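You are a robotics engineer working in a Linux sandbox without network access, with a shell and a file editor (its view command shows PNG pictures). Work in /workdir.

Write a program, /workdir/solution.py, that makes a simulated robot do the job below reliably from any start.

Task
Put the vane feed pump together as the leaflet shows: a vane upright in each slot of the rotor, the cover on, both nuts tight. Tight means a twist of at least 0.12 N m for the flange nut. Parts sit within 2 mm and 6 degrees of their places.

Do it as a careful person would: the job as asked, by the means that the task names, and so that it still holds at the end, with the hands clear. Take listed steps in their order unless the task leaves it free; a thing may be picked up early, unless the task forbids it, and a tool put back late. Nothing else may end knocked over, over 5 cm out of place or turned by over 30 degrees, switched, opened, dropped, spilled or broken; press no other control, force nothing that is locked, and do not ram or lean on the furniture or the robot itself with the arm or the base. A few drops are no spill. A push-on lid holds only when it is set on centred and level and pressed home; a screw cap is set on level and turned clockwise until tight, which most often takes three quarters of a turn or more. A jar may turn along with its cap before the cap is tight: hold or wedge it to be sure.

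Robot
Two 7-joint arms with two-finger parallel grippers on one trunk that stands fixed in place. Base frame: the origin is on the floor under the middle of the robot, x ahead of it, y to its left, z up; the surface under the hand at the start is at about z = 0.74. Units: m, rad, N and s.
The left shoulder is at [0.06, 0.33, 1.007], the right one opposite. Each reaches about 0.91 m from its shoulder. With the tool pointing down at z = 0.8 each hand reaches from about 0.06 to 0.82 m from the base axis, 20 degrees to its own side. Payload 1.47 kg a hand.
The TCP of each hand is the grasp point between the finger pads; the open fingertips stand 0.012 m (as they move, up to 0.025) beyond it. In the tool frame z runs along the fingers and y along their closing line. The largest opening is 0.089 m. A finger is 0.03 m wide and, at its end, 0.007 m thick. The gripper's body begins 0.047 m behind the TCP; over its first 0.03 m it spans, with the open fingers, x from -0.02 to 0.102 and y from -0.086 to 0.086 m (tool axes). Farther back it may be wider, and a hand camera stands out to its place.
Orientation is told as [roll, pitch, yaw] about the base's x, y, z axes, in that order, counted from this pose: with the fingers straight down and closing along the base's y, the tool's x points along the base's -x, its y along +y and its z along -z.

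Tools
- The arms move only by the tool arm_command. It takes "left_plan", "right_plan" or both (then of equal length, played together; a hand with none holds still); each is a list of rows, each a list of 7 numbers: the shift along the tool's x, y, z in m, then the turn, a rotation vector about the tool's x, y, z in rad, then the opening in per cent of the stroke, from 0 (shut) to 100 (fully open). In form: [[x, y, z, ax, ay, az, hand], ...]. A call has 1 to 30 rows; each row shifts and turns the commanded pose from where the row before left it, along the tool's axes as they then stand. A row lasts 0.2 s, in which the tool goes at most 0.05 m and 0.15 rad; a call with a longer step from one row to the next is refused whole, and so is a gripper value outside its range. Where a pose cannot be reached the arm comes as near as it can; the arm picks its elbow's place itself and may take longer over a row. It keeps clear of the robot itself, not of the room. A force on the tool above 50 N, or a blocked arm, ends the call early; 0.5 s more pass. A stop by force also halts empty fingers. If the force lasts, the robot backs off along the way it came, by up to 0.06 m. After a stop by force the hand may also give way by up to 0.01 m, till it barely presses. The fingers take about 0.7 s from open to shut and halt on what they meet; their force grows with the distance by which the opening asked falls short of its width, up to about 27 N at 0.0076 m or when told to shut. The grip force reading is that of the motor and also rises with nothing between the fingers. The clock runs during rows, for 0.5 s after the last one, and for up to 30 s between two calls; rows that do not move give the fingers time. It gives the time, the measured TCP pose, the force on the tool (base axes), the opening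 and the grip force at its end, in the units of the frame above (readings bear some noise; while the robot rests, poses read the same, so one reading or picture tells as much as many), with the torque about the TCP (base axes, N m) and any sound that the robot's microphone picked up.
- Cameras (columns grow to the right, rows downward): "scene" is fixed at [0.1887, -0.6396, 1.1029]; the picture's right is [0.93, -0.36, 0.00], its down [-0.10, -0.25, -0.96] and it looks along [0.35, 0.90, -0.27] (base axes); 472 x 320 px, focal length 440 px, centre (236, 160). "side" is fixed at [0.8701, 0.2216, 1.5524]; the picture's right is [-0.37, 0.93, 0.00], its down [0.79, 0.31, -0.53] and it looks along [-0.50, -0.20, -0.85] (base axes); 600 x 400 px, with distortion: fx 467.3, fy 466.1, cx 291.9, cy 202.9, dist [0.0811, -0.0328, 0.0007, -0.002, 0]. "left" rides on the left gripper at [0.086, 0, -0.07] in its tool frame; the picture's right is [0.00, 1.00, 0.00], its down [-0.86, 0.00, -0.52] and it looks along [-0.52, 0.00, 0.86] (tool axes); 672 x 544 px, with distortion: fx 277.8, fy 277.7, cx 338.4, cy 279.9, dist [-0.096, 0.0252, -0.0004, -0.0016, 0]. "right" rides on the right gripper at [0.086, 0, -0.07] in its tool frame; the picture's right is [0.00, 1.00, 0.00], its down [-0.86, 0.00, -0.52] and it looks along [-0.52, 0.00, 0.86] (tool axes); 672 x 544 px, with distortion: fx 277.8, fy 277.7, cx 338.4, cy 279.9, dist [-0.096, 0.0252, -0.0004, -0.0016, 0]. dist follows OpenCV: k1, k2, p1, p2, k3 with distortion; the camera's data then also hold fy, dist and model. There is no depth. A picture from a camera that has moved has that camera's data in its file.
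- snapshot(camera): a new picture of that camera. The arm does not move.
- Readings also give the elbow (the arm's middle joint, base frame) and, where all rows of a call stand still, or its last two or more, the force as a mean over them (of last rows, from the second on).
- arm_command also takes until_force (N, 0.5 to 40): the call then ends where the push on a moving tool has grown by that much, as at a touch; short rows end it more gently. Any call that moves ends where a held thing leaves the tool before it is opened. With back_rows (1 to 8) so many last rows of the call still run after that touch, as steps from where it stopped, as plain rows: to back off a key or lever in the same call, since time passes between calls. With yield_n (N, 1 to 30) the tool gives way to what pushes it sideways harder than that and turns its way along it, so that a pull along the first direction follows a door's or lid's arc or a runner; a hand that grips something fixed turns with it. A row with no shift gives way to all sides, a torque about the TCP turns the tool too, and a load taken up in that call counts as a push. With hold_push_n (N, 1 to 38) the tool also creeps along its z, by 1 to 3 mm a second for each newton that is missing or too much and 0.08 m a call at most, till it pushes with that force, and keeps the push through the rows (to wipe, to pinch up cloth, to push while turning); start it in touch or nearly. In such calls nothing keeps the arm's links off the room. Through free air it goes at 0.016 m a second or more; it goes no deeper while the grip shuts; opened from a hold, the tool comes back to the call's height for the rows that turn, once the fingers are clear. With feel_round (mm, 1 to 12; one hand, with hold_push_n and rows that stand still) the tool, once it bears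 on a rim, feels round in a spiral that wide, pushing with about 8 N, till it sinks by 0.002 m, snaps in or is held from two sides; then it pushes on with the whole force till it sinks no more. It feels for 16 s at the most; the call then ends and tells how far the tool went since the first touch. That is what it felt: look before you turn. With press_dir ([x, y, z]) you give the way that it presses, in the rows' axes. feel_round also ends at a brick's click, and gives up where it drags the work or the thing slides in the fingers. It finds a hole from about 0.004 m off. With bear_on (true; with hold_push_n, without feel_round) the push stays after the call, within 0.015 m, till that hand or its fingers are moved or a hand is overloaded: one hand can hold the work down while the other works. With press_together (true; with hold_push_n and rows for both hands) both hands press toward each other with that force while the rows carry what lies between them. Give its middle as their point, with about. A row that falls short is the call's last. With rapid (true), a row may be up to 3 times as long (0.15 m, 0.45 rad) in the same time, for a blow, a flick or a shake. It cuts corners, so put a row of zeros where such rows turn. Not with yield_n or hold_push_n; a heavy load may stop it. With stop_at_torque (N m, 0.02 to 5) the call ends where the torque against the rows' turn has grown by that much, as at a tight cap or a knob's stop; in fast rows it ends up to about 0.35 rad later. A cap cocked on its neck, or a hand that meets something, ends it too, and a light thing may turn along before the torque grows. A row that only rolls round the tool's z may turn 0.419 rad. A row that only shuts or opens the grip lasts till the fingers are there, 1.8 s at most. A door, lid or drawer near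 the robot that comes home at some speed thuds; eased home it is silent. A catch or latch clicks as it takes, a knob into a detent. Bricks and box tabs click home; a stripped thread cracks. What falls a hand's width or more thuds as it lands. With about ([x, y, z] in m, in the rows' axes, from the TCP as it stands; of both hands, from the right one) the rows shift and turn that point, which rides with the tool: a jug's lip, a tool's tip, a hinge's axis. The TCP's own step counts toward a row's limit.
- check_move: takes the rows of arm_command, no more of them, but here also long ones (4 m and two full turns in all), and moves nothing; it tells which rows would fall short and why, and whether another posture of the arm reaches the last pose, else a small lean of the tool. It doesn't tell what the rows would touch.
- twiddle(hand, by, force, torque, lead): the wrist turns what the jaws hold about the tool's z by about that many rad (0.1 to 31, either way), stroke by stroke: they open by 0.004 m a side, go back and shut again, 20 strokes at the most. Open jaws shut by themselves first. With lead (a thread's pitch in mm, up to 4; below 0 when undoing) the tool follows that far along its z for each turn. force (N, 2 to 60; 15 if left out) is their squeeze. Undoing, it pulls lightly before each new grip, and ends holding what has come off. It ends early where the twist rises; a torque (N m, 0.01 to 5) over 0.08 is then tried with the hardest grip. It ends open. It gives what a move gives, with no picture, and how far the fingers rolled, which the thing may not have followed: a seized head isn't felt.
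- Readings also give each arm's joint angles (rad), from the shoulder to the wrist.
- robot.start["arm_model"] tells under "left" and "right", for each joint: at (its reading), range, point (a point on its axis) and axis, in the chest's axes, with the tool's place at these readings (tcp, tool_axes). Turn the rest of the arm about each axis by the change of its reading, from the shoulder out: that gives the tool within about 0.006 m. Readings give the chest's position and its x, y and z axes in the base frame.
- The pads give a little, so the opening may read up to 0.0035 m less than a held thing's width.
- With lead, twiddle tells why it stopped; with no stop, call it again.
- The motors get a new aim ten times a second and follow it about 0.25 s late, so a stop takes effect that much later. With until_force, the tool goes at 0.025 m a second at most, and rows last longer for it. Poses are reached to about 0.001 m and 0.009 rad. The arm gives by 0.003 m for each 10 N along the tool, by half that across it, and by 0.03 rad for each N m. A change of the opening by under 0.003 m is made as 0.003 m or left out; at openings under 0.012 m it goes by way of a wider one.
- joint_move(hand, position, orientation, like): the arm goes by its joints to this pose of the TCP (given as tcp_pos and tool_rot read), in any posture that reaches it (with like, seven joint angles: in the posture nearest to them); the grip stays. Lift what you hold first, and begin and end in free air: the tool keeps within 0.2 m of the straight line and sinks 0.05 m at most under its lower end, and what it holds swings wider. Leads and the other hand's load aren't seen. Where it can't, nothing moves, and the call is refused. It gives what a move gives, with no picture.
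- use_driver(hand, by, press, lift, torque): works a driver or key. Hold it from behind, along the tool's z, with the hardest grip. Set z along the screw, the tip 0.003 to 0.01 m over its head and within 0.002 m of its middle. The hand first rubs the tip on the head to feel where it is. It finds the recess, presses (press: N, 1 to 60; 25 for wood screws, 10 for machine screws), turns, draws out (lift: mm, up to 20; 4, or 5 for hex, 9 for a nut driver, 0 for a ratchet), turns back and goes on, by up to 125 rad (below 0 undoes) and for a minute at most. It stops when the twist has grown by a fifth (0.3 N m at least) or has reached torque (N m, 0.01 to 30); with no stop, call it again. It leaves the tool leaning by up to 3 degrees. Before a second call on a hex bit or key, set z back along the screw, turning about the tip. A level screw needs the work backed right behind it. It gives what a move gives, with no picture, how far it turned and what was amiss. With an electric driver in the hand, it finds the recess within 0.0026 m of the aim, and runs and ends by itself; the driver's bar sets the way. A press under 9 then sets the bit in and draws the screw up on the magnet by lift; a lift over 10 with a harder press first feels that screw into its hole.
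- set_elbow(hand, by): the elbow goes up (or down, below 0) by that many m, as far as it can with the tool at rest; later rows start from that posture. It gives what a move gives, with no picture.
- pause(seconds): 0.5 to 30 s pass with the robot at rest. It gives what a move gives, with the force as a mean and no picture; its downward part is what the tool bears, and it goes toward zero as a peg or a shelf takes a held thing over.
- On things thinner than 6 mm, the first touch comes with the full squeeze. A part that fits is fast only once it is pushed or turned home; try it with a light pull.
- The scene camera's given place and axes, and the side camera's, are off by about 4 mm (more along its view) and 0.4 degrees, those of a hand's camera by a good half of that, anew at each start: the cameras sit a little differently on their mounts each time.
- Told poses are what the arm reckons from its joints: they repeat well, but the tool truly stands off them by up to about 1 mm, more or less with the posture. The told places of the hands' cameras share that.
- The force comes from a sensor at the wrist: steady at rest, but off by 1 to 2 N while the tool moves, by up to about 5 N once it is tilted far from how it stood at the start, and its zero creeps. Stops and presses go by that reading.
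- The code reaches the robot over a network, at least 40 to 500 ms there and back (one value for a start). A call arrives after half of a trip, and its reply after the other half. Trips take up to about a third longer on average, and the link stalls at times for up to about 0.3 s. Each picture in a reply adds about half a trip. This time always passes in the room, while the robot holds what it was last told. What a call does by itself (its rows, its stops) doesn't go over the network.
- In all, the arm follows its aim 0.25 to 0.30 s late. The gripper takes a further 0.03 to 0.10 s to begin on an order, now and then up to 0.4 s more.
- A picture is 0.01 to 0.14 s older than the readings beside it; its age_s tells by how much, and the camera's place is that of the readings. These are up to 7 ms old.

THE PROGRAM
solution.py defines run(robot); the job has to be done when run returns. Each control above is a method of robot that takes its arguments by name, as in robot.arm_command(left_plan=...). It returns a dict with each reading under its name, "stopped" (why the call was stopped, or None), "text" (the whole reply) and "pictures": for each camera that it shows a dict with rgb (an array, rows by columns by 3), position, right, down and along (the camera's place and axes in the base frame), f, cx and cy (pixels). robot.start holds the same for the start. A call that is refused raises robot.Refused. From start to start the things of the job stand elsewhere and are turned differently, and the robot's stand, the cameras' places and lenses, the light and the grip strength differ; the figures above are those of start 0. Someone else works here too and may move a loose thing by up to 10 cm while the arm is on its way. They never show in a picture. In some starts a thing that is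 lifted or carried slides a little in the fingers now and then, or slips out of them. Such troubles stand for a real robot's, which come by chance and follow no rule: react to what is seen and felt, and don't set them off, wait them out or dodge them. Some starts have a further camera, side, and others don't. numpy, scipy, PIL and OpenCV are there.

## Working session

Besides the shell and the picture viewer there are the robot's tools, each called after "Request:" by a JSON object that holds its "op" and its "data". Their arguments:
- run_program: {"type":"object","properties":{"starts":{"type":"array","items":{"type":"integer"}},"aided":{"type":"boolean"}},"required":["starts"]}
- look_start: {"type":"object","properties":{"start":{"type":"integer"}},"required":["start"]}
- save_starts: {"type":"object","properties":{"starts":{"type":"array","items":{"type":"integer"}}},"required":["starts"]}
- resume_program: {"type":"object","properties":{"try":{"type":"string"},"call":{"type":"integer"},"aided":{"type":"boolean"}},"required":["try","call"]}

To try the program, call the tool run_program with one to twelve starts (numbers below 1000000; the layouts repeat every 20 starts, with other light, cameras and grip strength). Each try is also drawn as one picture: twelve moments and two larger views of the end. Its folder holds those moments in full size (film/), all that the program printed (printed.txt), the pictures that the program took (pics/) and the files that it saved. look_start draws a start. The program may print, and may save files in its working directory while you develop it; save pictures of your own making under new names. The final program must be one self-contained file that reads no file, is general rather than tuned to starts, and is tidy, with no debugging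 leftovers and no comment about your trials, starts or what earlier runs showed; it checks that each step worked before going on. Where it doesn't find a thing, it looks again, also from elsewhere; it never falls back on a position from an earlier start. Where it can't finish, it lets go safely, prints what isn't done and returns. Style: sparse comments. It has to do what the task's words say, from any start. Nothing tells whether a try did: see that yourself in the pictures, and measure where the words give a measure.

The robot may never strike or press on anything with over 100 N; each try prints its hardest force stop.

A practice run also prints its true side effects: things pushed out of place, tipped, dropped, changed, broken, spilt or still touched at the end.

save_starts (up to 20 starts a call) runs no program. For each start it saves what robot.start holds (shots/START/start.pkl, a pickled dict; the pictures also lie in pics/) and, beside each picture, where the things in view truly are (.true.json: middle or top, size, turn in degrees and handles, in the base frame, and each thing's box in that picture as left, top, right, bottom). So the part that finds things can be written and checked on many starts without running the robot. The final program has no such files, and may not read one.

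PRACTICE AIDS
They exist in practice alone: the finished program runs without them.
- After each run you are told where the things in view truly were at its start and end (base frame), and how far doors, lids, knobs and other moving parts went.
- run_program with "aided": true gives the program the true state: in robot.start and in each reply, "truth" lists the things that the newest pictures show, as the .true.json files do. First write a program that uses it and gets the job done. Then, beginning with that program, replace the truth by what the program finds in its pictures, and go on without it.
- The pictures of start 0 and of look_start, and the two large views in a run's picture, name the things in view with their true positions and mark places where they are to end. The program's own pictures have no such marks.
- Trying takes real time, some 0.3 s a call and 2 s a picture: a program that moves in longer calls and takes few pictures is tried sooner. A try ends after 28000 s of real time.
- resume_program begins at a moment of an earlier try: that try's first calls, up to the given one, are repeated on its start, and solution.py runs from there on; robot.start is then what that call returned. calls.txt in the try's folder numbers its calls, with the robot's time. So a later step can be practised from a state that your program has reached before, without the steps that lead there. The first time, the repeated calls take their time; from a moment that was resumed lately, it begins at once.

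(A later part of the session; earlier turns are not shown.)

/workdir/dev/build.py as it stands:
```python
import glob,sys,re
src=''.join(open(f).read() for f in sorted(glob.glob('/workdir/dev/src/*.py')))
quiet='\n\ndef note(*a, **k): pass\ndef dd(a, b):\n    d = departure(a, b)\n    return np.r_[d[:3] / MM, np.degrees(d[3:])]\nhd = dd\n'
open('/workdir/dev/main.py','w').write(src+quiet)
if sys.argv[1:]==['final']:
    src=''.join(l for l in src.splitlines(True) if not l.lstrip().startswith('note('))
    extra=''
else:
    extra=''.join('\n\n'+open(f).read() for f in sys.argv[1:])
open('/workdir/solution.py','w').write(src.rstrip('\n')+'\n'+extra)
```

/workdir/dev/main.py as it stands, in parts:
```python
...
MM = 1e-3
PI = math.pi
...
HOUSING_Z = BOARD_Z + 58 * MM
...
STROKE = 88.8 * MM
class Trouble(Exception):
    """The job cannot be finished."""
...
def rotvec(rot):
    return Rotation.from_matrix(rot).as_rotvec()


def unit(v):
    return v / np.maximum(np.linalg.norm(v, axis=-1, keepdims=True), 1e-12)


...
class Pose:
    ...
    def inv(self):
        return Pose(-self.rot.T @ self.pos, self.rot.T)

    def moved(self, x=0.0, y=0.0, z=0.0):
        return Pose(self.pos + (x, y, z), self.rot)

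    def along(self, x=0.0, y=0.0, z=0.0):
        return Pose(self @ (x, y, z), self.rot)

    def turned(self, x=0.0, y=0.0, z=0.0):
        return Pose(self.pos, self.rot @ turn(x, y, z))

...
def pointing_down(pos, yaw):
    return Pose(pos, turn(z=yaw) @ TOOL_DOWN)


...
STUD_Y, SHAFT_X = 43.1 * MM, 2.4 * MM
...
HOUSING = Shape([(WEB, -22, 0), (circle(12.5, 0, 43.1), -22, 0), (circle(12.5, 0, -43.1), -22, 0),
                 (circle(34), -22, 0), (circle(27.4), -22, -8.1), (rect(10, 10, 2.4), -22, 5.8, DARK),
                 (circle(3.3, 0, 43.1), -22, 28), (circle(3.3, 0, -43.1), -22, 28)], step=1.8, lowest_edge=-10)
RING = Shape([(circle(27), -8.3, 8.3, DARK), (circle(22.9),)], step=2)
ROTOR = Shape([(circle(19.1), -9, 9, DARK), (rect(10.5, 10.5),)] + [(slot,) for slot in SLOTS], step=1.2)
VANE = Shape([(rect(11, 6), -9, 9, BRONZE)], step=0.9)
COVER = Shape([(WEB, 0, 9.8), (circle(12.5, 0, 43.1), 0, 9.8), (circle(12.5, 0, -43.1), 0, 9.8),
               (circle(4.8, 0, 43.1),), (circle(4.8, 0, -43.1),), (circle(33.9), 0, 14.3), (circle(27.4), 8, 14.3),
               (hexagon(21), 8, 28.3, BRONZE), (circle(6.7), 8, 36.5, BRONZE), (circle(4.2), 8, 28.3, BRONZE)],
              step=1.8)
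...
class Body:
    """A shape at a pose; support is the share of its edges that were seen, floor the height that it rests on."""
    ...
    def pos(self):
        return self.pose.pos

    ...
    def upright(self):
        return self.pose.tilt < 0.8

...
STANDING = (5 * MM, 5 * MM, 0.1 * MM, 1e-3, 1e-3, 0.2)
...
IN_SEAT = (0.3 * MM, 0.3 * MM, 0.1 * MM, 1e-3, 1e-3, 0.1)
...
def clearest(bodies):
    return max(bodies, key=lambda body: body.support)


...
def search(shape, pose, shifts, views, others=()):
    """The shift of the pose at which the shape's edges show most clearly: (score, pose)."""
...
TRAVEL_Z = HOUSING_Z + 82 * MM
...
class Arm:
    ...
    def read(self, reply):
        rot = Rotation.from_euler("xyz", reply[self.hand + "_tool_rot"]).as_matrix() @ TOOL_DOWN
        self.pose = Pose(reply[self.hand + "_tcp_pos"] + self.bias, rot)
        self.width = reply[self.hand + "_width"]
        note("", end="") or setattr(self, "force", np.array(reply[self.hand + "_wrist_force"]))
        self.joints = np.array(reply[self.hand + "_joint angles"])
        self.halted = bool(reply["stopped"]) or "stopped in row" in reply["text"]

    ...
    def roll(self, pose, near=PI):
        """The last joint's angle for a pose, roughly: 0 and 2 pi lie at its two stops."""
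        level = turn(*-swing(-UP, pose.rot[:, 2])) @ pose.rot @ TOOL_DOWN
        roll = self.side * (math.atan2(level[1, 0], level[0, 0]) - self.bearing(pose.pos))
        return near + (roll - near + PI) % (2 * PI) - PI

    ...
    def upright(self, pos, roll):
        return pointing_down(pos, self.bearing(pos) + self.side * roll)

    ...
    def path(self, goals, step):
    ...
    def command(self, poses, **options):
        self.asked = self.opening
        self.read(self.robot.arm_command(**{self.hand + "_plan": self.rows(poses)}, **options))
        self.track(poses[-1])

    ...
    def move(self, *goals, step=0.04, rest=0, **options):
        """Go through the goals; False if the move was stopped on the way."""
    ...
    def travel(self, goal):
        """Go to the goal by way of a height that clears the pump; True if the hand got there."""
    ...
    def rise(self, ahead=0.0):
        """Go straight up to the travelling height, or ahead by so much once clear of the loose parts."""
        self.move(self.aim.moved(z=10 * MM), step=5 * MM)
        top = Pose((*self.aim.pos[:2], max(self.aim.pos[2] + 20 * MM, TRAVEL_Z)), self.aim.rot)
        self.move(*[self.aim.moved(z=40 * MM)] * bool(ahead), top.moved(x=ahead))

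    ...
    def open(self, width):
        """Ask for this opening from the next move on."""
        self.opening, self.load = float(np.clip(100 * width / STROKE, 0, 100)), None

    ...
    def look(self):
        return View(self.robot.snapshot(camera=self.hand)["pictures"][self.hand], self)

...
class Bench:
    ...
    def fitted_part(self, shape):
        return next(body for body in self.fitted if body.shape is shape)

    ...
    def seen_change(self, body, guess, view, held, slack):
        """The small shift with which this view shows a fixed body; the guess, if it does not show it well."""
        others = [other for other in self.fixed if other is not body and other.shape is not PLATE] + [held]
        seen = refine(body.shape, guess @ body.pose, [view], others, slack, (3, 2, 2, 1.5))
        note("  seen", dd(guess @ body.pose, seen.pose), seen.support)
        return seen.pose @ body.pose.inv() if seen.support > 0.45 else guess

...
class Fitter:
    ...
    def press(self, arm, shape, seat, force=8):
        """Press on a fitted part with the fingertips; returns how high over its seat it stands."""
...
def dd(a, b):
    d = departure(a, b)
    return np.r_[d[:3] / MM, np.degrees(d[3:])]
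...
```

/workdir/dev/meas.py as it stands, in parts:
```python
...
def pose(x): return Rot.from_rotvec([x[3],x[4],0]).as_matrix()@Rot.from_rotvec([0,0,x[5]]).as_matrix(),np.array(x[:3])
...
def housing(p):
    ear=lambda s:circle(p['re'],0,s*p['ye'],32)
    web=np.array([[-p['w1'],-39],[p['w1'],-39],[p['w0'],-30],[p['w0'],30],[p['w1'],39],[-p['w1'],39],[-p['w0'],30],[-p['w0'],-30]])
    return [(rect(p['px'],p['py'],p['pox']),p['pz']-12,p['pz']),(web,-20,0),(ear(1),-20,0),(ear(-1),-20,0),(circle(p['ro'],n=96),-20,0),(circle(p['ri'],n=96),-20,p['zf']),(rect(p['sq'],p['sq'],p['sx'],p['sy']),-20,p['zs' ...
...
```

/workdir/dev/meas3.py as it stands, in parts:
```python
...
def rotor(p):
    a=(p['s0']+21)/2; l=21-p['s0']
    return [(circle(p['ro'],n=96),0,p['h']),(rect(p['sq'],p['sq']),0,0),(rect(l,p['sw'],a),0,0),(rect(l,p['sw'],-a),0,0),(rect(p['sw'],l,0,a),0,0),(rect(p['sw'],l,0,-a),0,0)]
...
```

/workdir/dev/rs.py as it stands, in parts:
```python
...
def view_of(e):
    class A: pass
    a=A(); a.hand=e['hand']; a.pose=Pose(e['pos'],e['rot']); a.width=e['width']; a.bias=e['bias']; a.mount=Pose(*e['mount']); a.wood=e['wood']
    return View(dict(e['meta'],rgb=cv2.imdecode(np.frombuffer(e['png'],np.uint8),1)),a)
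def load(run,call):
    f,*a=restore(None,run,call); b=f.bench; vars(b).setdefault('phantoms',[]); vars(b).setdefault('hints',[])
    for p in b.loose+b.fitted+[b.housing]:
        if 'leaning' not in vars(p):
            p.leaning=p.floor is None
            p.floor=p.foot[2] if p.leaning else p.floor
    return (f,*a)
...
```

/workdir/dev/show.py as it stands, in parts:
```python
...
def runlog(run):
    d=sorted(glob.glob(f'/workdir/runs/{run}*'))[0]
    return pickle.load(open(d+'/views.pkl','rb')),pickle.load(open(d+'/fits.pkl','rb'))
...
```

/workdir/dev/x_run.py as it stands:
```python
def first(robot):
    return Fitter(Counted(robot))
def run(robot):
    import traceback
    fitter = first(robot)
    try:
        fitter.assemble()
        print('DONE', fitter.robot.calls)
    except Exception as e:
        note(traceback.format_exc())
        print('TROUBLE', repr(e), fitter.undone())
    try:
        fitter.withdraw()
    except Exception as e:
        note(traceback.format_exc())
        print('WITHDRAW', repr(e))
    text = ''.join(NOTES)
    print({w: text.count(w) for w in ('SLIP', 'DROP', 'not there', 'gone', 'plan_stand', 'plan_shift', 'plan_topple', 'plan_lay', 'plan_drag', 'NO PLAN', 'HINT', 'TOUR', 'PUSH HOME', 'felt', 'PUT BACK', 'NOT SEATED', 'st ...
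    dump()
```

Request:
{"op": "resume_program", "data": {"try": "021_start14", "call": 266}}

```text
start 14: the program ran to its end; ended at 650 s after 67 calls; force stops 0; side effects: none; picture: runs/025_start14/film.png
truly, at the start (base frame, m): liner ring middle [0.515, 0.06, 0.761], turned -90.0 degrees; slotted rotor middle [0.446, 0.098, 0.761], turned -13.0 degrees; bronze vane middle [0.58, -0.27, 0.749], turned 111.0 degrees; bronze vane middle [0.338, -0.022, 0.749], turned -44.0 degrees; bronze vane middle [0.38, -0.143, 0.761], turned 112.0 degrees; bronze vane middle [0.412, -0.194, 0.761], turned 109.0 degrees; feed pump cover middle [0.52, -0.215, 0.77], turned -90.0 degrees; flange nut middle [0.357, -0.081, 0.758], turned -22.0 degrees; flange nut middle [0.404, -0.267, 0.758], turned 173.0 degrees; brown carton left bottom flap middle [0.375, -0.395, 0.748], turned to 0.0 degrees (shut 90.0, open 0.0); brown carton left wall middle [0.46, -0.395, 0.748], turned to 2.0 degrees (shut 90.0, open 0.0); brown carton front bottom flap middle [0.371, -0.425, 0.742], turned to 0.0 degrees (shut 90.0, open 0.0); brown carton middle [0.46, -0.425, 0.742], turned -90.0 degrees; brown carton left top flap middle [0.545, -0.395, 0.748], turned to 0.0 degrees (shut 90.0, open 0.0); brown carton front top flap middle [0.549, -0.425, 0.742], turned to 0.0 degrees (shut 90.0, open 0.0); brown carton back bottom flap middle [0.371, -0.575, 0.751], turned to 0.0 degrees (shut 90.0, open 0.0)
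truly, at the end (base frame, m): liner ring middle [0.496, -0.075, 0.811], turned -109.0 degrees; slotted rotor middle [0.497, -0.075, 0.811], turned -87.0 degrees; bronze vane middle [0.511, -0.074, 0.811], turned -179.0 degrees; bronze vane middle [0.497, -0.061, 0.811], turned 96.0 degrees; bronze vane middle [0.498, -0.089, 0.811], turned 92.0 degrees; bronze vane middle [0.483, -0.076, 0.811], turned -177.0 degrees; feed pump cover middle [0.52, -0.215, 0.77], turned -90.0 degrees; flange nut middle [0.357, -0.081, 0.758], turned -22.0 degrees; flange nut middle [0.404, -0.267, 0.758], turned 173.0 degrees; brown carton left bottom flap middle [0.375, -0.395, 0.748], turned to 0.0 degrees (shut 90.0, open 0.0); brown carton front bottom flap middle [0.371, -0.425, 0.742], turned to 0.0 degrees (shut 90.0, open 0.0); folded grey t-shirt middle [0.474, 0.301, 0.769], turned -89.0 degrees; brown carton left wall middle [0.46, -0.395, 0.748], turned to 2.0 degrees (shut 90.0, open 0.0); folded grey t-shirt middle [0.491, 0.306, 0.749], turned -91.0 degrees; brown carton middle [0.46, -0.425, 0.742], turned -90.0 degrees; brown carton back bottom flap middle [0.371, -0.575, 0.751], turned to 0.0 degrees (shut 90.0, open 0.0)
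truly, parts that move: brown carton left bottom flap turns from 90 (shut) to 0 (open) degrees: 0 at the start, 0 to 0 on the way, 0 at the end; brown carton left wall turns from 90 (shut) to 0 (open) degrees: 2 at the start, 2 to 2 on the way, 2 at the end; brown carton front bottom flap turns from 90 (shut) to 0 (open) degrees: 0 at the start, 0 to 0 on the way, 0 at the end; brown carton left top flap turns from 90 (shut) to 0 (open) degrees: 0 at the start, 0 to 0 on the way, 0 at the end; brown carton front top flap turns from 90 (shut) to 0 (open) degrees: 0 at the start, 0 to 0 on the way, 0 at the end; brown carton back bottom flap turns from 90 (shut) to 0 (open) degrees: 0 at the start, 0 to 0 on the way, 0 at the end
TROUBLE Trouble('test ends') fit a cover, fit a flange nut, fit a flange nut, tighten a flange nut, tighten a flange nut
{'plan_stand': 1, 'plan_shift': 1}
```

```bash
cd /workdir/dev; ./lg 025_start14 | grep -vE '^ [0-9]+ \[|try | seen |repose' | cut -c1-150 | head -40; python3 build.py x_log.py x_run.py
```

```text
<266><266>VANE plan_shift right [497.21 -61.48 819.8] tilt 126 cost 5.38 grip 4.87 lift 0.0
[v0] locate [0.2 0.23 -0.29 0.17 1.01 1.54] 0.75
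[v1] locate [-0.02 0.08 -0.19 0.17 0.53 0.31] 0.8
<271> at part [-0.64 -0.07 -0.23 0.11 -0.11 -0.26] False
 gripped 5.9 6.62 [2.2 0.3 0.5]
<276> set down [-0.14 -0.26 -2.02 0.23 0.23 -0.19] True [1.2 0.4 0.7] 5.9
 spot vane [462.95 60.43 757.18] 90.0 0.9 False
<287><287>VANE plan_stand right [462.95 60.43 757.18] tilt 90 cost 0.45 grip 0 lift 0.0
[v4] locate [0.18 0.3 0.02 0.48 0. -0.] 0.84
[v5] locate [0.12 -0.07 -0.05 -0.13 -0. -0.] 0.87
<292> at part [0.04 0.5 0.39 0.29 -0.11 0.25] False
 gripped 5.9 6.0 [1. 0.4 1.]
 set down [-0.49 -0.22 0.29 -0.03 0. -0.01] True [1.3 0.6 1.2] 5.9
<308><308>VANE plan_fit right [487.95 -84.48 829.] tilt 0 cost 0.53 grip 0.0 lift 8.11
[v6] locate [-0.11 0.15 -0.07 -0. -0. 2.45] 0.94
[v7] locate [-0.01 -0.07 -0.24 -0. -0. 0.49] 0.89
<312> at part [-0.39 0.23 0.41 0.29 -0.29 0.04] False
 gripped 5.9 6.0 [1.2 0.4 0.8]
<317>[v8] in hand [0.04 0. 0.16 0. -0.85 -0.] 0.77
 down [-0.49 0.03 -7.63 0.29 0.07 0.18] False [1.3 0.2 1.5] 5.9
 pressed -0.39 True [1.2 0.1 1.5] 0.0
[v9] check [-0.21 0.34 0.07 -0.95 0.06 1.54] 0.84 0.02
Traceback (most recent call last):
 File "solution.py", line 1977, in run
 fitter.assemble()
 ~~~~~~~~~~~~~~~^^
 File "solution.py", line 1848, in assemble
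 self.fit(shape)
 ~~~~~~~~^^^^^^^
 File "solution.py", line 2004, in fit
 if shape is not VANE: raise Trouble('test ends')
 ^^^^^^^^^^^^^^^^^^^^^^^^^^
<run_path>.Trouble: test ends
```

```bash
cd /workdir/dev; cat > t_x.py <<'E'
exec(open('rs.py').read())
import glob,re,sys,zlib
refine=_refine; note=lambda *a,**k:None
for d in sorted(glob.glob('/workdir/runs/01[5-9]_*')+glob.glob('/workdir/runs/0[2-9]*')):
    run=d.split('/')[-1]
    try: t=open(d+'/log.txt').read(); L,F=runlog(run)
    except Exception: continue
    m=re.search(r'\[v(\d+)\]  check[^\n]*\n(?:<\d+>)*<(\d+)>COVER',t)
    if not m: continue
    f,*_=load(run,int(m[2])); b=f.bench; v=view_of(L[int(m[1])]); rotor=b.fitted_part(ROTOR)
    ch=b.seen_change(b.housing,Pose(),v,rotor,STANDING); V=[Body(VANE,ch@p.pose) for p in b.fitted if p.shape is VANE]
    o=[Body(HOUSING,ch@b.housing.pose),Body(RING,ch@b.fitted[0].pose)]
    r=refine(ROTOR,ch@rotor.pose,[v],o+V,IN_SEAT,(3,2,2,1.5)); ch=r.pose@rotor.pose.inv(); out=[]
    for p in b.fitted[2:]:
        s=ch@p.pose; s=s if (s.pos-r.pos)@s.rot[:,0]>0 else s.turned(z=PI)
        q=clearest(refine(VANE,s.along(x=x*MM),[v],o+[r],(2*MM,0.3*MM,0.05*MM,1e-3,1e-3,.1),(2,1.5,1.5)) for x in (-1,0,1,2,3,4))
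        e=dd(s,q.pose); k=round(math.atan2(*(b.housing.pose.inv()@p.pos-(SHAFT_X,0,0))[[1,0]])/(PI/2))%4
        out.append((k,f"r{np.linalg.norm((q.pos-r.pos)[:2])/MM:.1f} {e[5]:+.0f}d ({q.support:.2f})"))
    print(run,f'rotor {(rotvec((ch@rotor.pose).rot@b.housing.pose.rot.T)[2]*57.3+45)%90-45:+.1f}d',' | '.join(s for k,s in sorted(out)))
E
python3 t_x.py; ls ../start0/pics; python3 -c "
import json;d=json.load(open('/workdir/shots/0/pics/000_side.true.json')) if __import__('os').path.exists('/workdir/shots/0/pics/000_side.true.json') else None
print(str(d)[:1500])"
```

```text
015_start27 rotor +1.7d r13.5 +1d (0.85) | r15.4 +2d (0.68) | r14.0 +1d (0.89) | r14.5 +0d (0.84)
015_start29 rotor -0.5d r13.6 -2d (0.91) | r13.7 -2d (1.00) | r13.4 +2d (0.88) | r14.9 +0d (0.79)
015_start31 rotor -1.1d r13.7 +4d (0.68) | r13.7 -1d (0.76) | r13.5 -3d (0.70) | r13.6 +1d (0.78)
015_start37 rotor +0.7d r13.5 +3d (0.88) | r13.7 +4d (0.61) | r13.6 -1d (0.82) | r13.7 +2d (0.73)
017_start32 rotor -0.7d r13.6 +3d (0.82) | r14.9 +1d (0.69) | r13.8 -1d (0.88) | r13.6 -2d (1.00)
017_start37 rotor +0.3d r15.2 -2d (0.87) | r13.7 -1d (0.95) | r13.6 -2d (0.79) | r14.3 +4d (0.81)
021_start35 rotor -0.5d r14.6 -1d (0.94) | r16.5 +1d (0.89) | r15.6 -2d (0.88) | r13.6 +0d (0.66)
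022_start2 rotor -0.7d r14.6 -1d (0.76) | r15.8 +0d (0.81) | r13.7 -4d (0.82) | r13.8 +2d (0.95)
024_start37 rotor +0.7d r15.2 -1d (0.76) | r17.9 -1d (0.63) | r13.8 -1d (0.91) | r13.8 +1d (0.91)
000_left.json
000_left.png
000_right.json
000_right.png
000_scene.json
000_scene.png
000_side.json
000_side.png
{'time_s': 0.0, 'things': [{'name': 'liner ring', 'centre': [0.601, 0.211, 0.761], 'size': [0.054, 0.054, 0.018], 'yaw': -92.0, 'tilt': 0, 'foot_top_z': [0.752, 0.77], 'box': [330, 307, 362, 342]}, {'name': 'slotted rotor', 'centre': [0.405, 0.177, 0.761], 'size': [0.039, 0.039, 0.018], 'yaw': 170.0, 'tilt': 0, 'foot_top_z': [0.752, 0.77], 'box': [351, 215, 372, 237]}, {'name': 'bronze vane', 'centre': [0.453, 0.137, 0.761], 'size': [0.011, 0.006, 0.018], 'yaw': 174.0, 'tilt': 0, 'foot_top_z': [0.752, 0.77], 'box': [330, 235, 336, 244]}, {'name': 'bronze vane', 'centre': [0.638, -0.04, 0.749], 'size': [0.011, 0.006, 0.018], 'yaw': 155.0, 'tilt': 0, 'foot_top_z': [0.74, 0.758], 'box': [202, 290, 211, 300]}, {'name': 'bronze vane', 'centre': [0.629, 0.09, 0.749], 'size': [0.011, 0.006, 0.018], 'yaw': 136.0, 'tilt': 0, 'foot_top_z': [0.74, 0.758], 'box': [271, 312, 279, 321]}, {'name': 'bronze vane', 'centre': [0.47, -0.088, 0.761], 'size': [0.011, 0.006, 0.018], 'yaw': -66.0, 'tilt': 0, 'foot_top_z': [0.752, 0.77], 'box': [220, 206, 227, 213]}, {'name': 'feed pump cover', 'centre': [0.57, -0.065, 0.77], 'size': [0.111, 0.068, 0.037], 'yaw': -90.0, 'tilt': 0, 'foot_top_z': [0.752, 0.789], 'box': [183, 238, 239, 274]}, {'name': 'flange nut', 'centre': [0.64, 0.155, 0.748], 'size': [0.018, 0.018, 0.012], 'yaw': 91.0, 'tilt': 99, 'foot_top_z': [0.735, 0.761], 'box': [302, 331, 313, 341]}, {'name': 'flange nut', 'centre': [0.473, 0.233, 0.758], 'size': [0.018, 0.018, 0.012], 'yaw':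 
```

```bash
cd /workdir; python3 -c "
import json;d=json.load(open('shots/0/pics/000_side.true.json'));print(d.keys())
for t in d['things']: print({k:v for k,v in t.items() if k not in('centre','size','yaw','tilt','foot_top_z','box')})
" | sort | uniq -c | cut -c1-400; grep -n -i "inward\|14\.[0-9]\|13\.[0-9]" dev/src_v1/*.py | head -20; ls start0 runs/024_start37 runs/024_start37/film
```

```text
      1 dict_keys(['time_s', 'things'])
      4 {'name': 'bronze vane'}
      1 {'name': 'brown carton front bottom flap', 'handles': [[0.391, -0.241, 0.742]], 'moves': 'turns', 'axis': [0.0, 1.0, 0.0], 'pivot': [0.459, -0.275, 0.742], 'now': 0.0, 'shut_open': [90.0, 0.0]}
      1 {'name': 'brown carton left bottom flap', 'handles': [[0.395, -0.269, 0.749]], 'moves': 'turns', 'axis': [0.0, -1.0, 0.03], 'pivot': [0.463, -0.245, 0.748], 'now': 0.0, 'shut_open': [90.0, 0.0]}
      1 {'name': 'brown carton left top flap', 'handles': [[0.625, -0.245, 0.748]], 'moves': 'turns', 'axis': [0.0, 1.0, -0.03], 'pivot': [0.557, -0.245, 0.748], 'now': 0.0, 'shut_open': [90.0, 0.0]}
      1 {'name': 'brown carton left wall', 'moves': 'turns', 'axis': [-1.0, 0.0, 0.0], 'pivot': [0.51, -0.32, 0.749], 'now': 2.0, 'shut_open': [90.0, 0.0]}
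      1 {'name': 'brown carton'}
      1 {'name': 'feed pump cover'}
      1 {'name': 'feed pump housing'}
      2 {'name': 'flange nut'}
      1 {'name': 'liner ring'}
      1 {'name': 'short job board'}
      1 {'name': 'slotted rotor'}
dev/src_v1/20_models.py:86:SLOTS = [rect(13, 6.7, 14.6), rect(13, 6.7, -14.6), rect(6.7, 13, 0, 14.6), rect(6.7, 13, 0, -14.6)]
dev/src_v1/20_models.py:97:               (circle(4.8, 0, 43.1), 0, 0), (circle(4.8, 0, -43.1), 0, 0), (circle(33.9), 0, 14.3),
dev/src_v1/60_plan.py:167:        places = [slot.along(x=(14.2 if slot.rot[:, 0] @ housing.rot[:, 0] > 0.7 else 14.7) * MM) for slot in slots]
dev/src_v1/60_plan.py:181:        base, spots = bench.fitted_part(ROTOR).pose, [(13.3, 45 + 90 * k, 9) for k in range(4)]
dev/src_v1/60_plan.py:183:        base, spots = bench.housing.pose.along(z=COVER_GAP), [(23.5, a, 14.3) for a in (-30, 0, 30, 150, 180, 210)]
dev/src_v1/70_work.py:162:            inward = unit((bench.fitted_part(ROTOR).pos - plan.target.pos) * (1, 1, 0))
dev/src_v1/70_work.py:163:            arm.creep(arm.aim.moved(*inward * 1.4 * MM), step=0.7 * MM)
runs/024_start37:
calls.txt
checks.pkl
film
film.png
fits.pkl
log.txt
pics
printed.txt
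solution.py
views.pkl

runs/024_start37/film:
00_0s.png
01_64s.png
02_102s.png
03_163s.png
04_234s.png
05_326s.png
06_453s.png
07_622s.png
08_814s.png
09_1039s.png
10_1273s.png
11_1421s.png

start0:
pics
```

View /workdir/start0/pics/000_right.png

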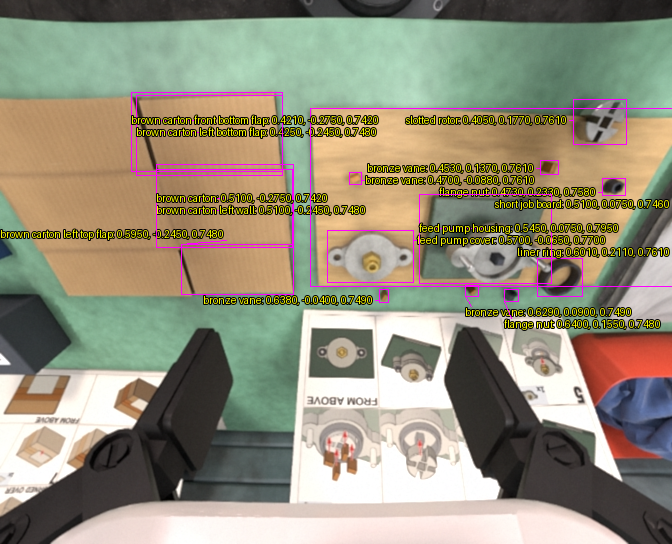

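```bash
cd /workdir/dev; tail -3 ../runs/025_start14/calls.txt; ./lg 025_start14 | grep -o '<[0-9]*>' | tail -2; cat > x_t.py <<'E'
def measure(self, arm, part):
    b = self.bench
    arm.open(STROKE)
    arm.travel(arm.upright((*part.pos[:2], TRAVEL_Z - 10 * MM), arm.roll(arm.aim)).along(x=-45 * MM))
    v = arm.look(); rotor = b.fitted_part(ROTOR)
    ch=b.seen_change(b.housing,Pose(),v,rotor,STANDING); V=[Body(VANE,ch@p.pose) for p in b.fitted if p.shape is VANE]
    o=[Body(HOUSING,ch@b.housing.pose),Body(RING,ch@b.fitted[0].pose)]
    r=refine(ROTOR,ch@rotor.pose,[v],o+V,IN_SEAT,(3,2,2,1.5)); ch=r.pose@rotor.pose.inv(); out=[]
    for p in b.fitted[2:]:
        s=ch@p.pose; s=s if (s.pos-r.pos)@s.rot[:,0]>0 else s.turned(z=PI)
        q=clearest(refine(VANE,s.along(x=x*MM),[v],o+[r],(2*MM,0.3*MM,0.05*MM,1e-3,1e-3,.1),(2,1.5,1.5)) for x in (-1,0,1,2,3,4))
        e=dd(s,q.pose); k=round(math.atan2(*(b.housing.pose.inv()@p.pos-(SHAFT_X,0,0))[[1,0]])/(PI/2))%4
        out.append((k,f"r{np.linalg.norm((q.pos-r.pos)[:2])/MM:.1f} {e[5]:+.0f}d ({q.support:.2f})"))
    print(f'   rotor {(rotvec((ch@rotor.pose).rot@b.housing.pose.rot.T)[2]*57.3+45)%90-45:+.1f}d',' | '.join(s for k,s in sorted(out)))
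_fit = Fitter.fit
def fit(self, shape):
    if shape is VANE: return _fit(self, shape)
    b = self.bench; arm = b.arms[0]; rotor = b.fitted_part(ROTOR)
    V = sorted(b.fitted[2:], key=lambda p: round(math.atan2(*(b.housing.pose.inv()@p.pos-(SHAFT_X,0,0))[[1,0]])/(PI/2))%4)
    measure(self, arm, V[2])
    for k, quarter, force in ((2, 0, 4), (2, 1, 4), (1, 0, 4), (2, 0, 2), (2, 0, 8)):
        p = V[k]; out = unit((p.pos - rotor.pos) * (1, 1, 0))
        for way in (1, -1):
            yaw = math.atan2(out[1], out[0]) + quarter * PI / 2
            tool = min((pointing_down((*p.pos[:2], HOUSING_Z + 60 * MM), yaw + a) for a in (0, PI)), key=arm.effort)
            arm.move(Pose((*arm.aim.pos[:2], arm.aim.pos[2]), tool.rot), tool)
            h = self.press(arm, VANE, p.pose)
            arm.command(arm.path([arm.aim, arm.aim.moved(*out * way * 5 * MM)], 2 * MM), hold_push_n=force)
            arm.aim = Pose(arm.pose.pos, arm.aim.rot)
            print(k, quarter, force, way, round(h / MM, 1), arm.force.round(1), end='')
            arm.rise(); measure(self, arm, p)
    raise Trouble('test ends')
Fitter.fit = fit
E
./res 025_start14 308 x_t.py
```

```text
331 646.7 s arm_command
332 646.9 s snapshot
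333 649.9 s arm_command
<312>
<317>
```

Request:
{"op": "resume_program", "data": {"try": "025_start14", "call": 308}}

```text
start 14: the program ran to its end; ended at 817 s after 128 calls; force stops 0; side effects: none; picture: runs/026_start14/film.png
truly, at the start (base frame, m): liner ring middle [0.515, 0.06, 0.761], turned -90.0 degrees; slotted rotor middle [0.446, 0.098, 0.761], turned -13.0 degrees; bronze vane middle [0.58, -0.27, 0.749], turned 111.0 degrees; bronze vane middle [0.338, -0.022, 0.749], turned -44.0 degrees; bronze vane middle [0.38, -0.143, 0.761], turned 112.0 degrees; bronze vane middle [0.412, -0.194, 0.761], turned 109.0 degrees; feed pump cover middle [0.52, -0.215, 0.77], turned -90.0 degrees; flange nut middle [0.357, -0.081, 0.758], turned -22.0 degrees; flange nut middle [0.404, -0.267, 0.758], turned 173.0 degrees; brown carton left bottom flap middle [0.375, -0.395, 0.748], turned to 0.0 degrees (shut 90.0, open 0.0); brown carton left wall middle [0.46, -0.395, 0.748], turned to 2.0 degrees (shut 90.0, open 0.0); brown carton front bottom flap middle [0.371, -0.425, 0.742], turned to 0.0 degrees (shut 90.0, open 0.0); brown carton middle [0.46, -0.425, 0.742], turned -90.0 degrees; brown carton left top flap middle [0.545, -0.395, 0.748], turned to 0.0 degrees (shut 90.0, open 0.0); brown carton front top flap middle [0.549, -0.425, 0.742], turned to 0.0 degrees (shut 90.0, open 0.0); brown carton back bottom flap middle [0.371, -0.575, 0.751], turned to 0.0 degrees (shut 90.0, open 0.0)
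truly, at the end (base frame, m): liner ring middle [0.496, -0.075, 0.811], turned -111.0 degrees; slotted rotor middle [0.498, -0.075, 0.811], turned -88.0 degrees; bronze vane middle [0.511, -0.074, 0.811], turned -178.0 degrees; bronze vane middle [0.497, -0.061, 0.811], turned 92.0 degrees; bronze vane middle [0.498, -0.089, 0.811], turned 92.0 degrees; bronze vane middle [0.484, -0.075, 0.811], turned -177.0 degrees; feed pump cover middle [0.52, -0.215, 0.77], turned -90.0 degrees; flange nut middle [0.357, -0.081, 0.758], turned -22.0 degrees; flange nut middle [0.404, -0.267, 0.758], turned 173.0 degrees; brown carton left bottom flap middle [0.375, -0.395, 0.748], turned to 0.0 degrees (shut 90.0, open 0.0); brown carton front bottom flap middle [0.371, -0.425, 0.742], turned to 0.0 degrees (shut 90.0, open 0.0); folded grey t-shirt middle [0.474, 0.301, 0.769], turned -89.0 degrees; brown carton left wall middle [0.46, -0.395, 0.748], turned to 2.0 degrees (shut 90.0, open 0.0); folded grey t-shirt middle [0.491, 0.306, 0.749], turned -91.0 degrees; brown carton middle [0.46, -0.425, 0.742], turned -90.0 degrees; brown carton back bottom flap middle [0.371, -0.575, 0.751], turned to 0.0 degrees (shut 90.0, open 0.0)
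truly, parts that move: brown carton left bottom flap turns from 90 (shut) to 0 (open) degrees: 0 at the start, 0 to 0 on the way, 0 at the end; brown carton left wall turns from 90 (shut) to 0 (open) degrees: 2 at the start, 2 to 2 on the way, 2 at the end; brown carton front bottom flap turns from 90 (shut) to 0 (open) degrees: 0 at the start, 0 to 0 on the way, 0 at the end; brown carton left top flap turns from 90 (shut) to 0 (open) degrees: 0 at the start, 0 to 0 on the way, 0 at the end; brown carton front top flap turns from 90 (shut) to 0 (open) degrees: 0 at the start, 0 to 0 on the way, 0 at the end; brown carton back bottom flap turns from 90 (shut) to 0 (open) degrees: 0 at the start, 0 to 0 on the way, 0 at the end
   rotor +3.3d r13.7 -0d (0.85) | r14.3 -1d (0.73) | r13.7 -1d (0.75) | r13.6 +1d (0.72)
2 0 4 1 -0.2 [ 2.8 -0.1  3.6]   rotor +3.4d r17.7 +2d (0.72) | r14.5 +2d (0.66) | r13.6 -4d (0.81) | r13.7 +4d (0.69)
2 0 4 -1 -0.3 [-0.4  0.6  4. ]   rotor +3.4d r13.8 +0d (0.81) | r14.4 +1d (0.67) | r13.4 -0d (0.54) | r13.6 +2d (0.98)
2 1 4 1 -0.5 [ 2.8 -0.2  3.6]   rotor +2.9d r13.8 +3d (0.86) | r13.9 +1d (0.70) | r13.6 -0d (0.76) | r14.5 -0d (0.68)
2 1 4 -1 -0.4 [-0.5 -0.2  3.6]   rotor +1.9d r13.9 -1d (0.97) | r13.8 +0d (0.75) | r13.5 +1d (0.73) | r13.7 -2d (0.88)
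1 0 4 1 -0.3 [ 1.7 -1.5  3.4]   rotor +2.1d r13.5 +1d (0.82) | r14.4 -3d (0.76) | r14.1 -0d (0.79) | r13.6 -2d (0.82)
1 0 4 -1 -0.3 [0.9 1.4 3.8]   rotor +2.1d r13.5 +2d (0.82) | r13.7 +3d (0.64) | r14.3 -4d (0.88) | r13.6 -1d (0.72)
2 0 2 1 -0.1 [2.3 0.2 2.7]   rotor +2.1d r13.5 +1d (0.90) | r13.7 -2d (0.74) | r13.5 +3d (0.64) | r13.6 -0d (0.95)
2 0 2 -1 -0.3 [1.  0.1 1.7]   rotor +2.2d r13.8 +1d (0.86) | r14.5 +0d (0.72) | r14.1 -2d (0.67) | r13.7 +0d (0.71)
2 0 8 1 -0.1 [3.9 0.4 6.2]   rotor +2.1d r13.5 +1d (0.85) | r13.8 -5d (0.84) | r13.5 -3d (0.82) | r13.5 +1d (0.85)
2 0 8 -1 -0.3 [-3.2 -0.2  9.5]   rotor +2.1d r13.7 +1d (0.96) | r13.9 -2d (0.78) | r13.6 -0d (0.81) | r13.6 +0d (0.85)
TROUBLE Trouble('test ends') fit a cover, fit a flange nut, fit a flange nut, tighten a flange nut, tighten a flange nut
{}
```

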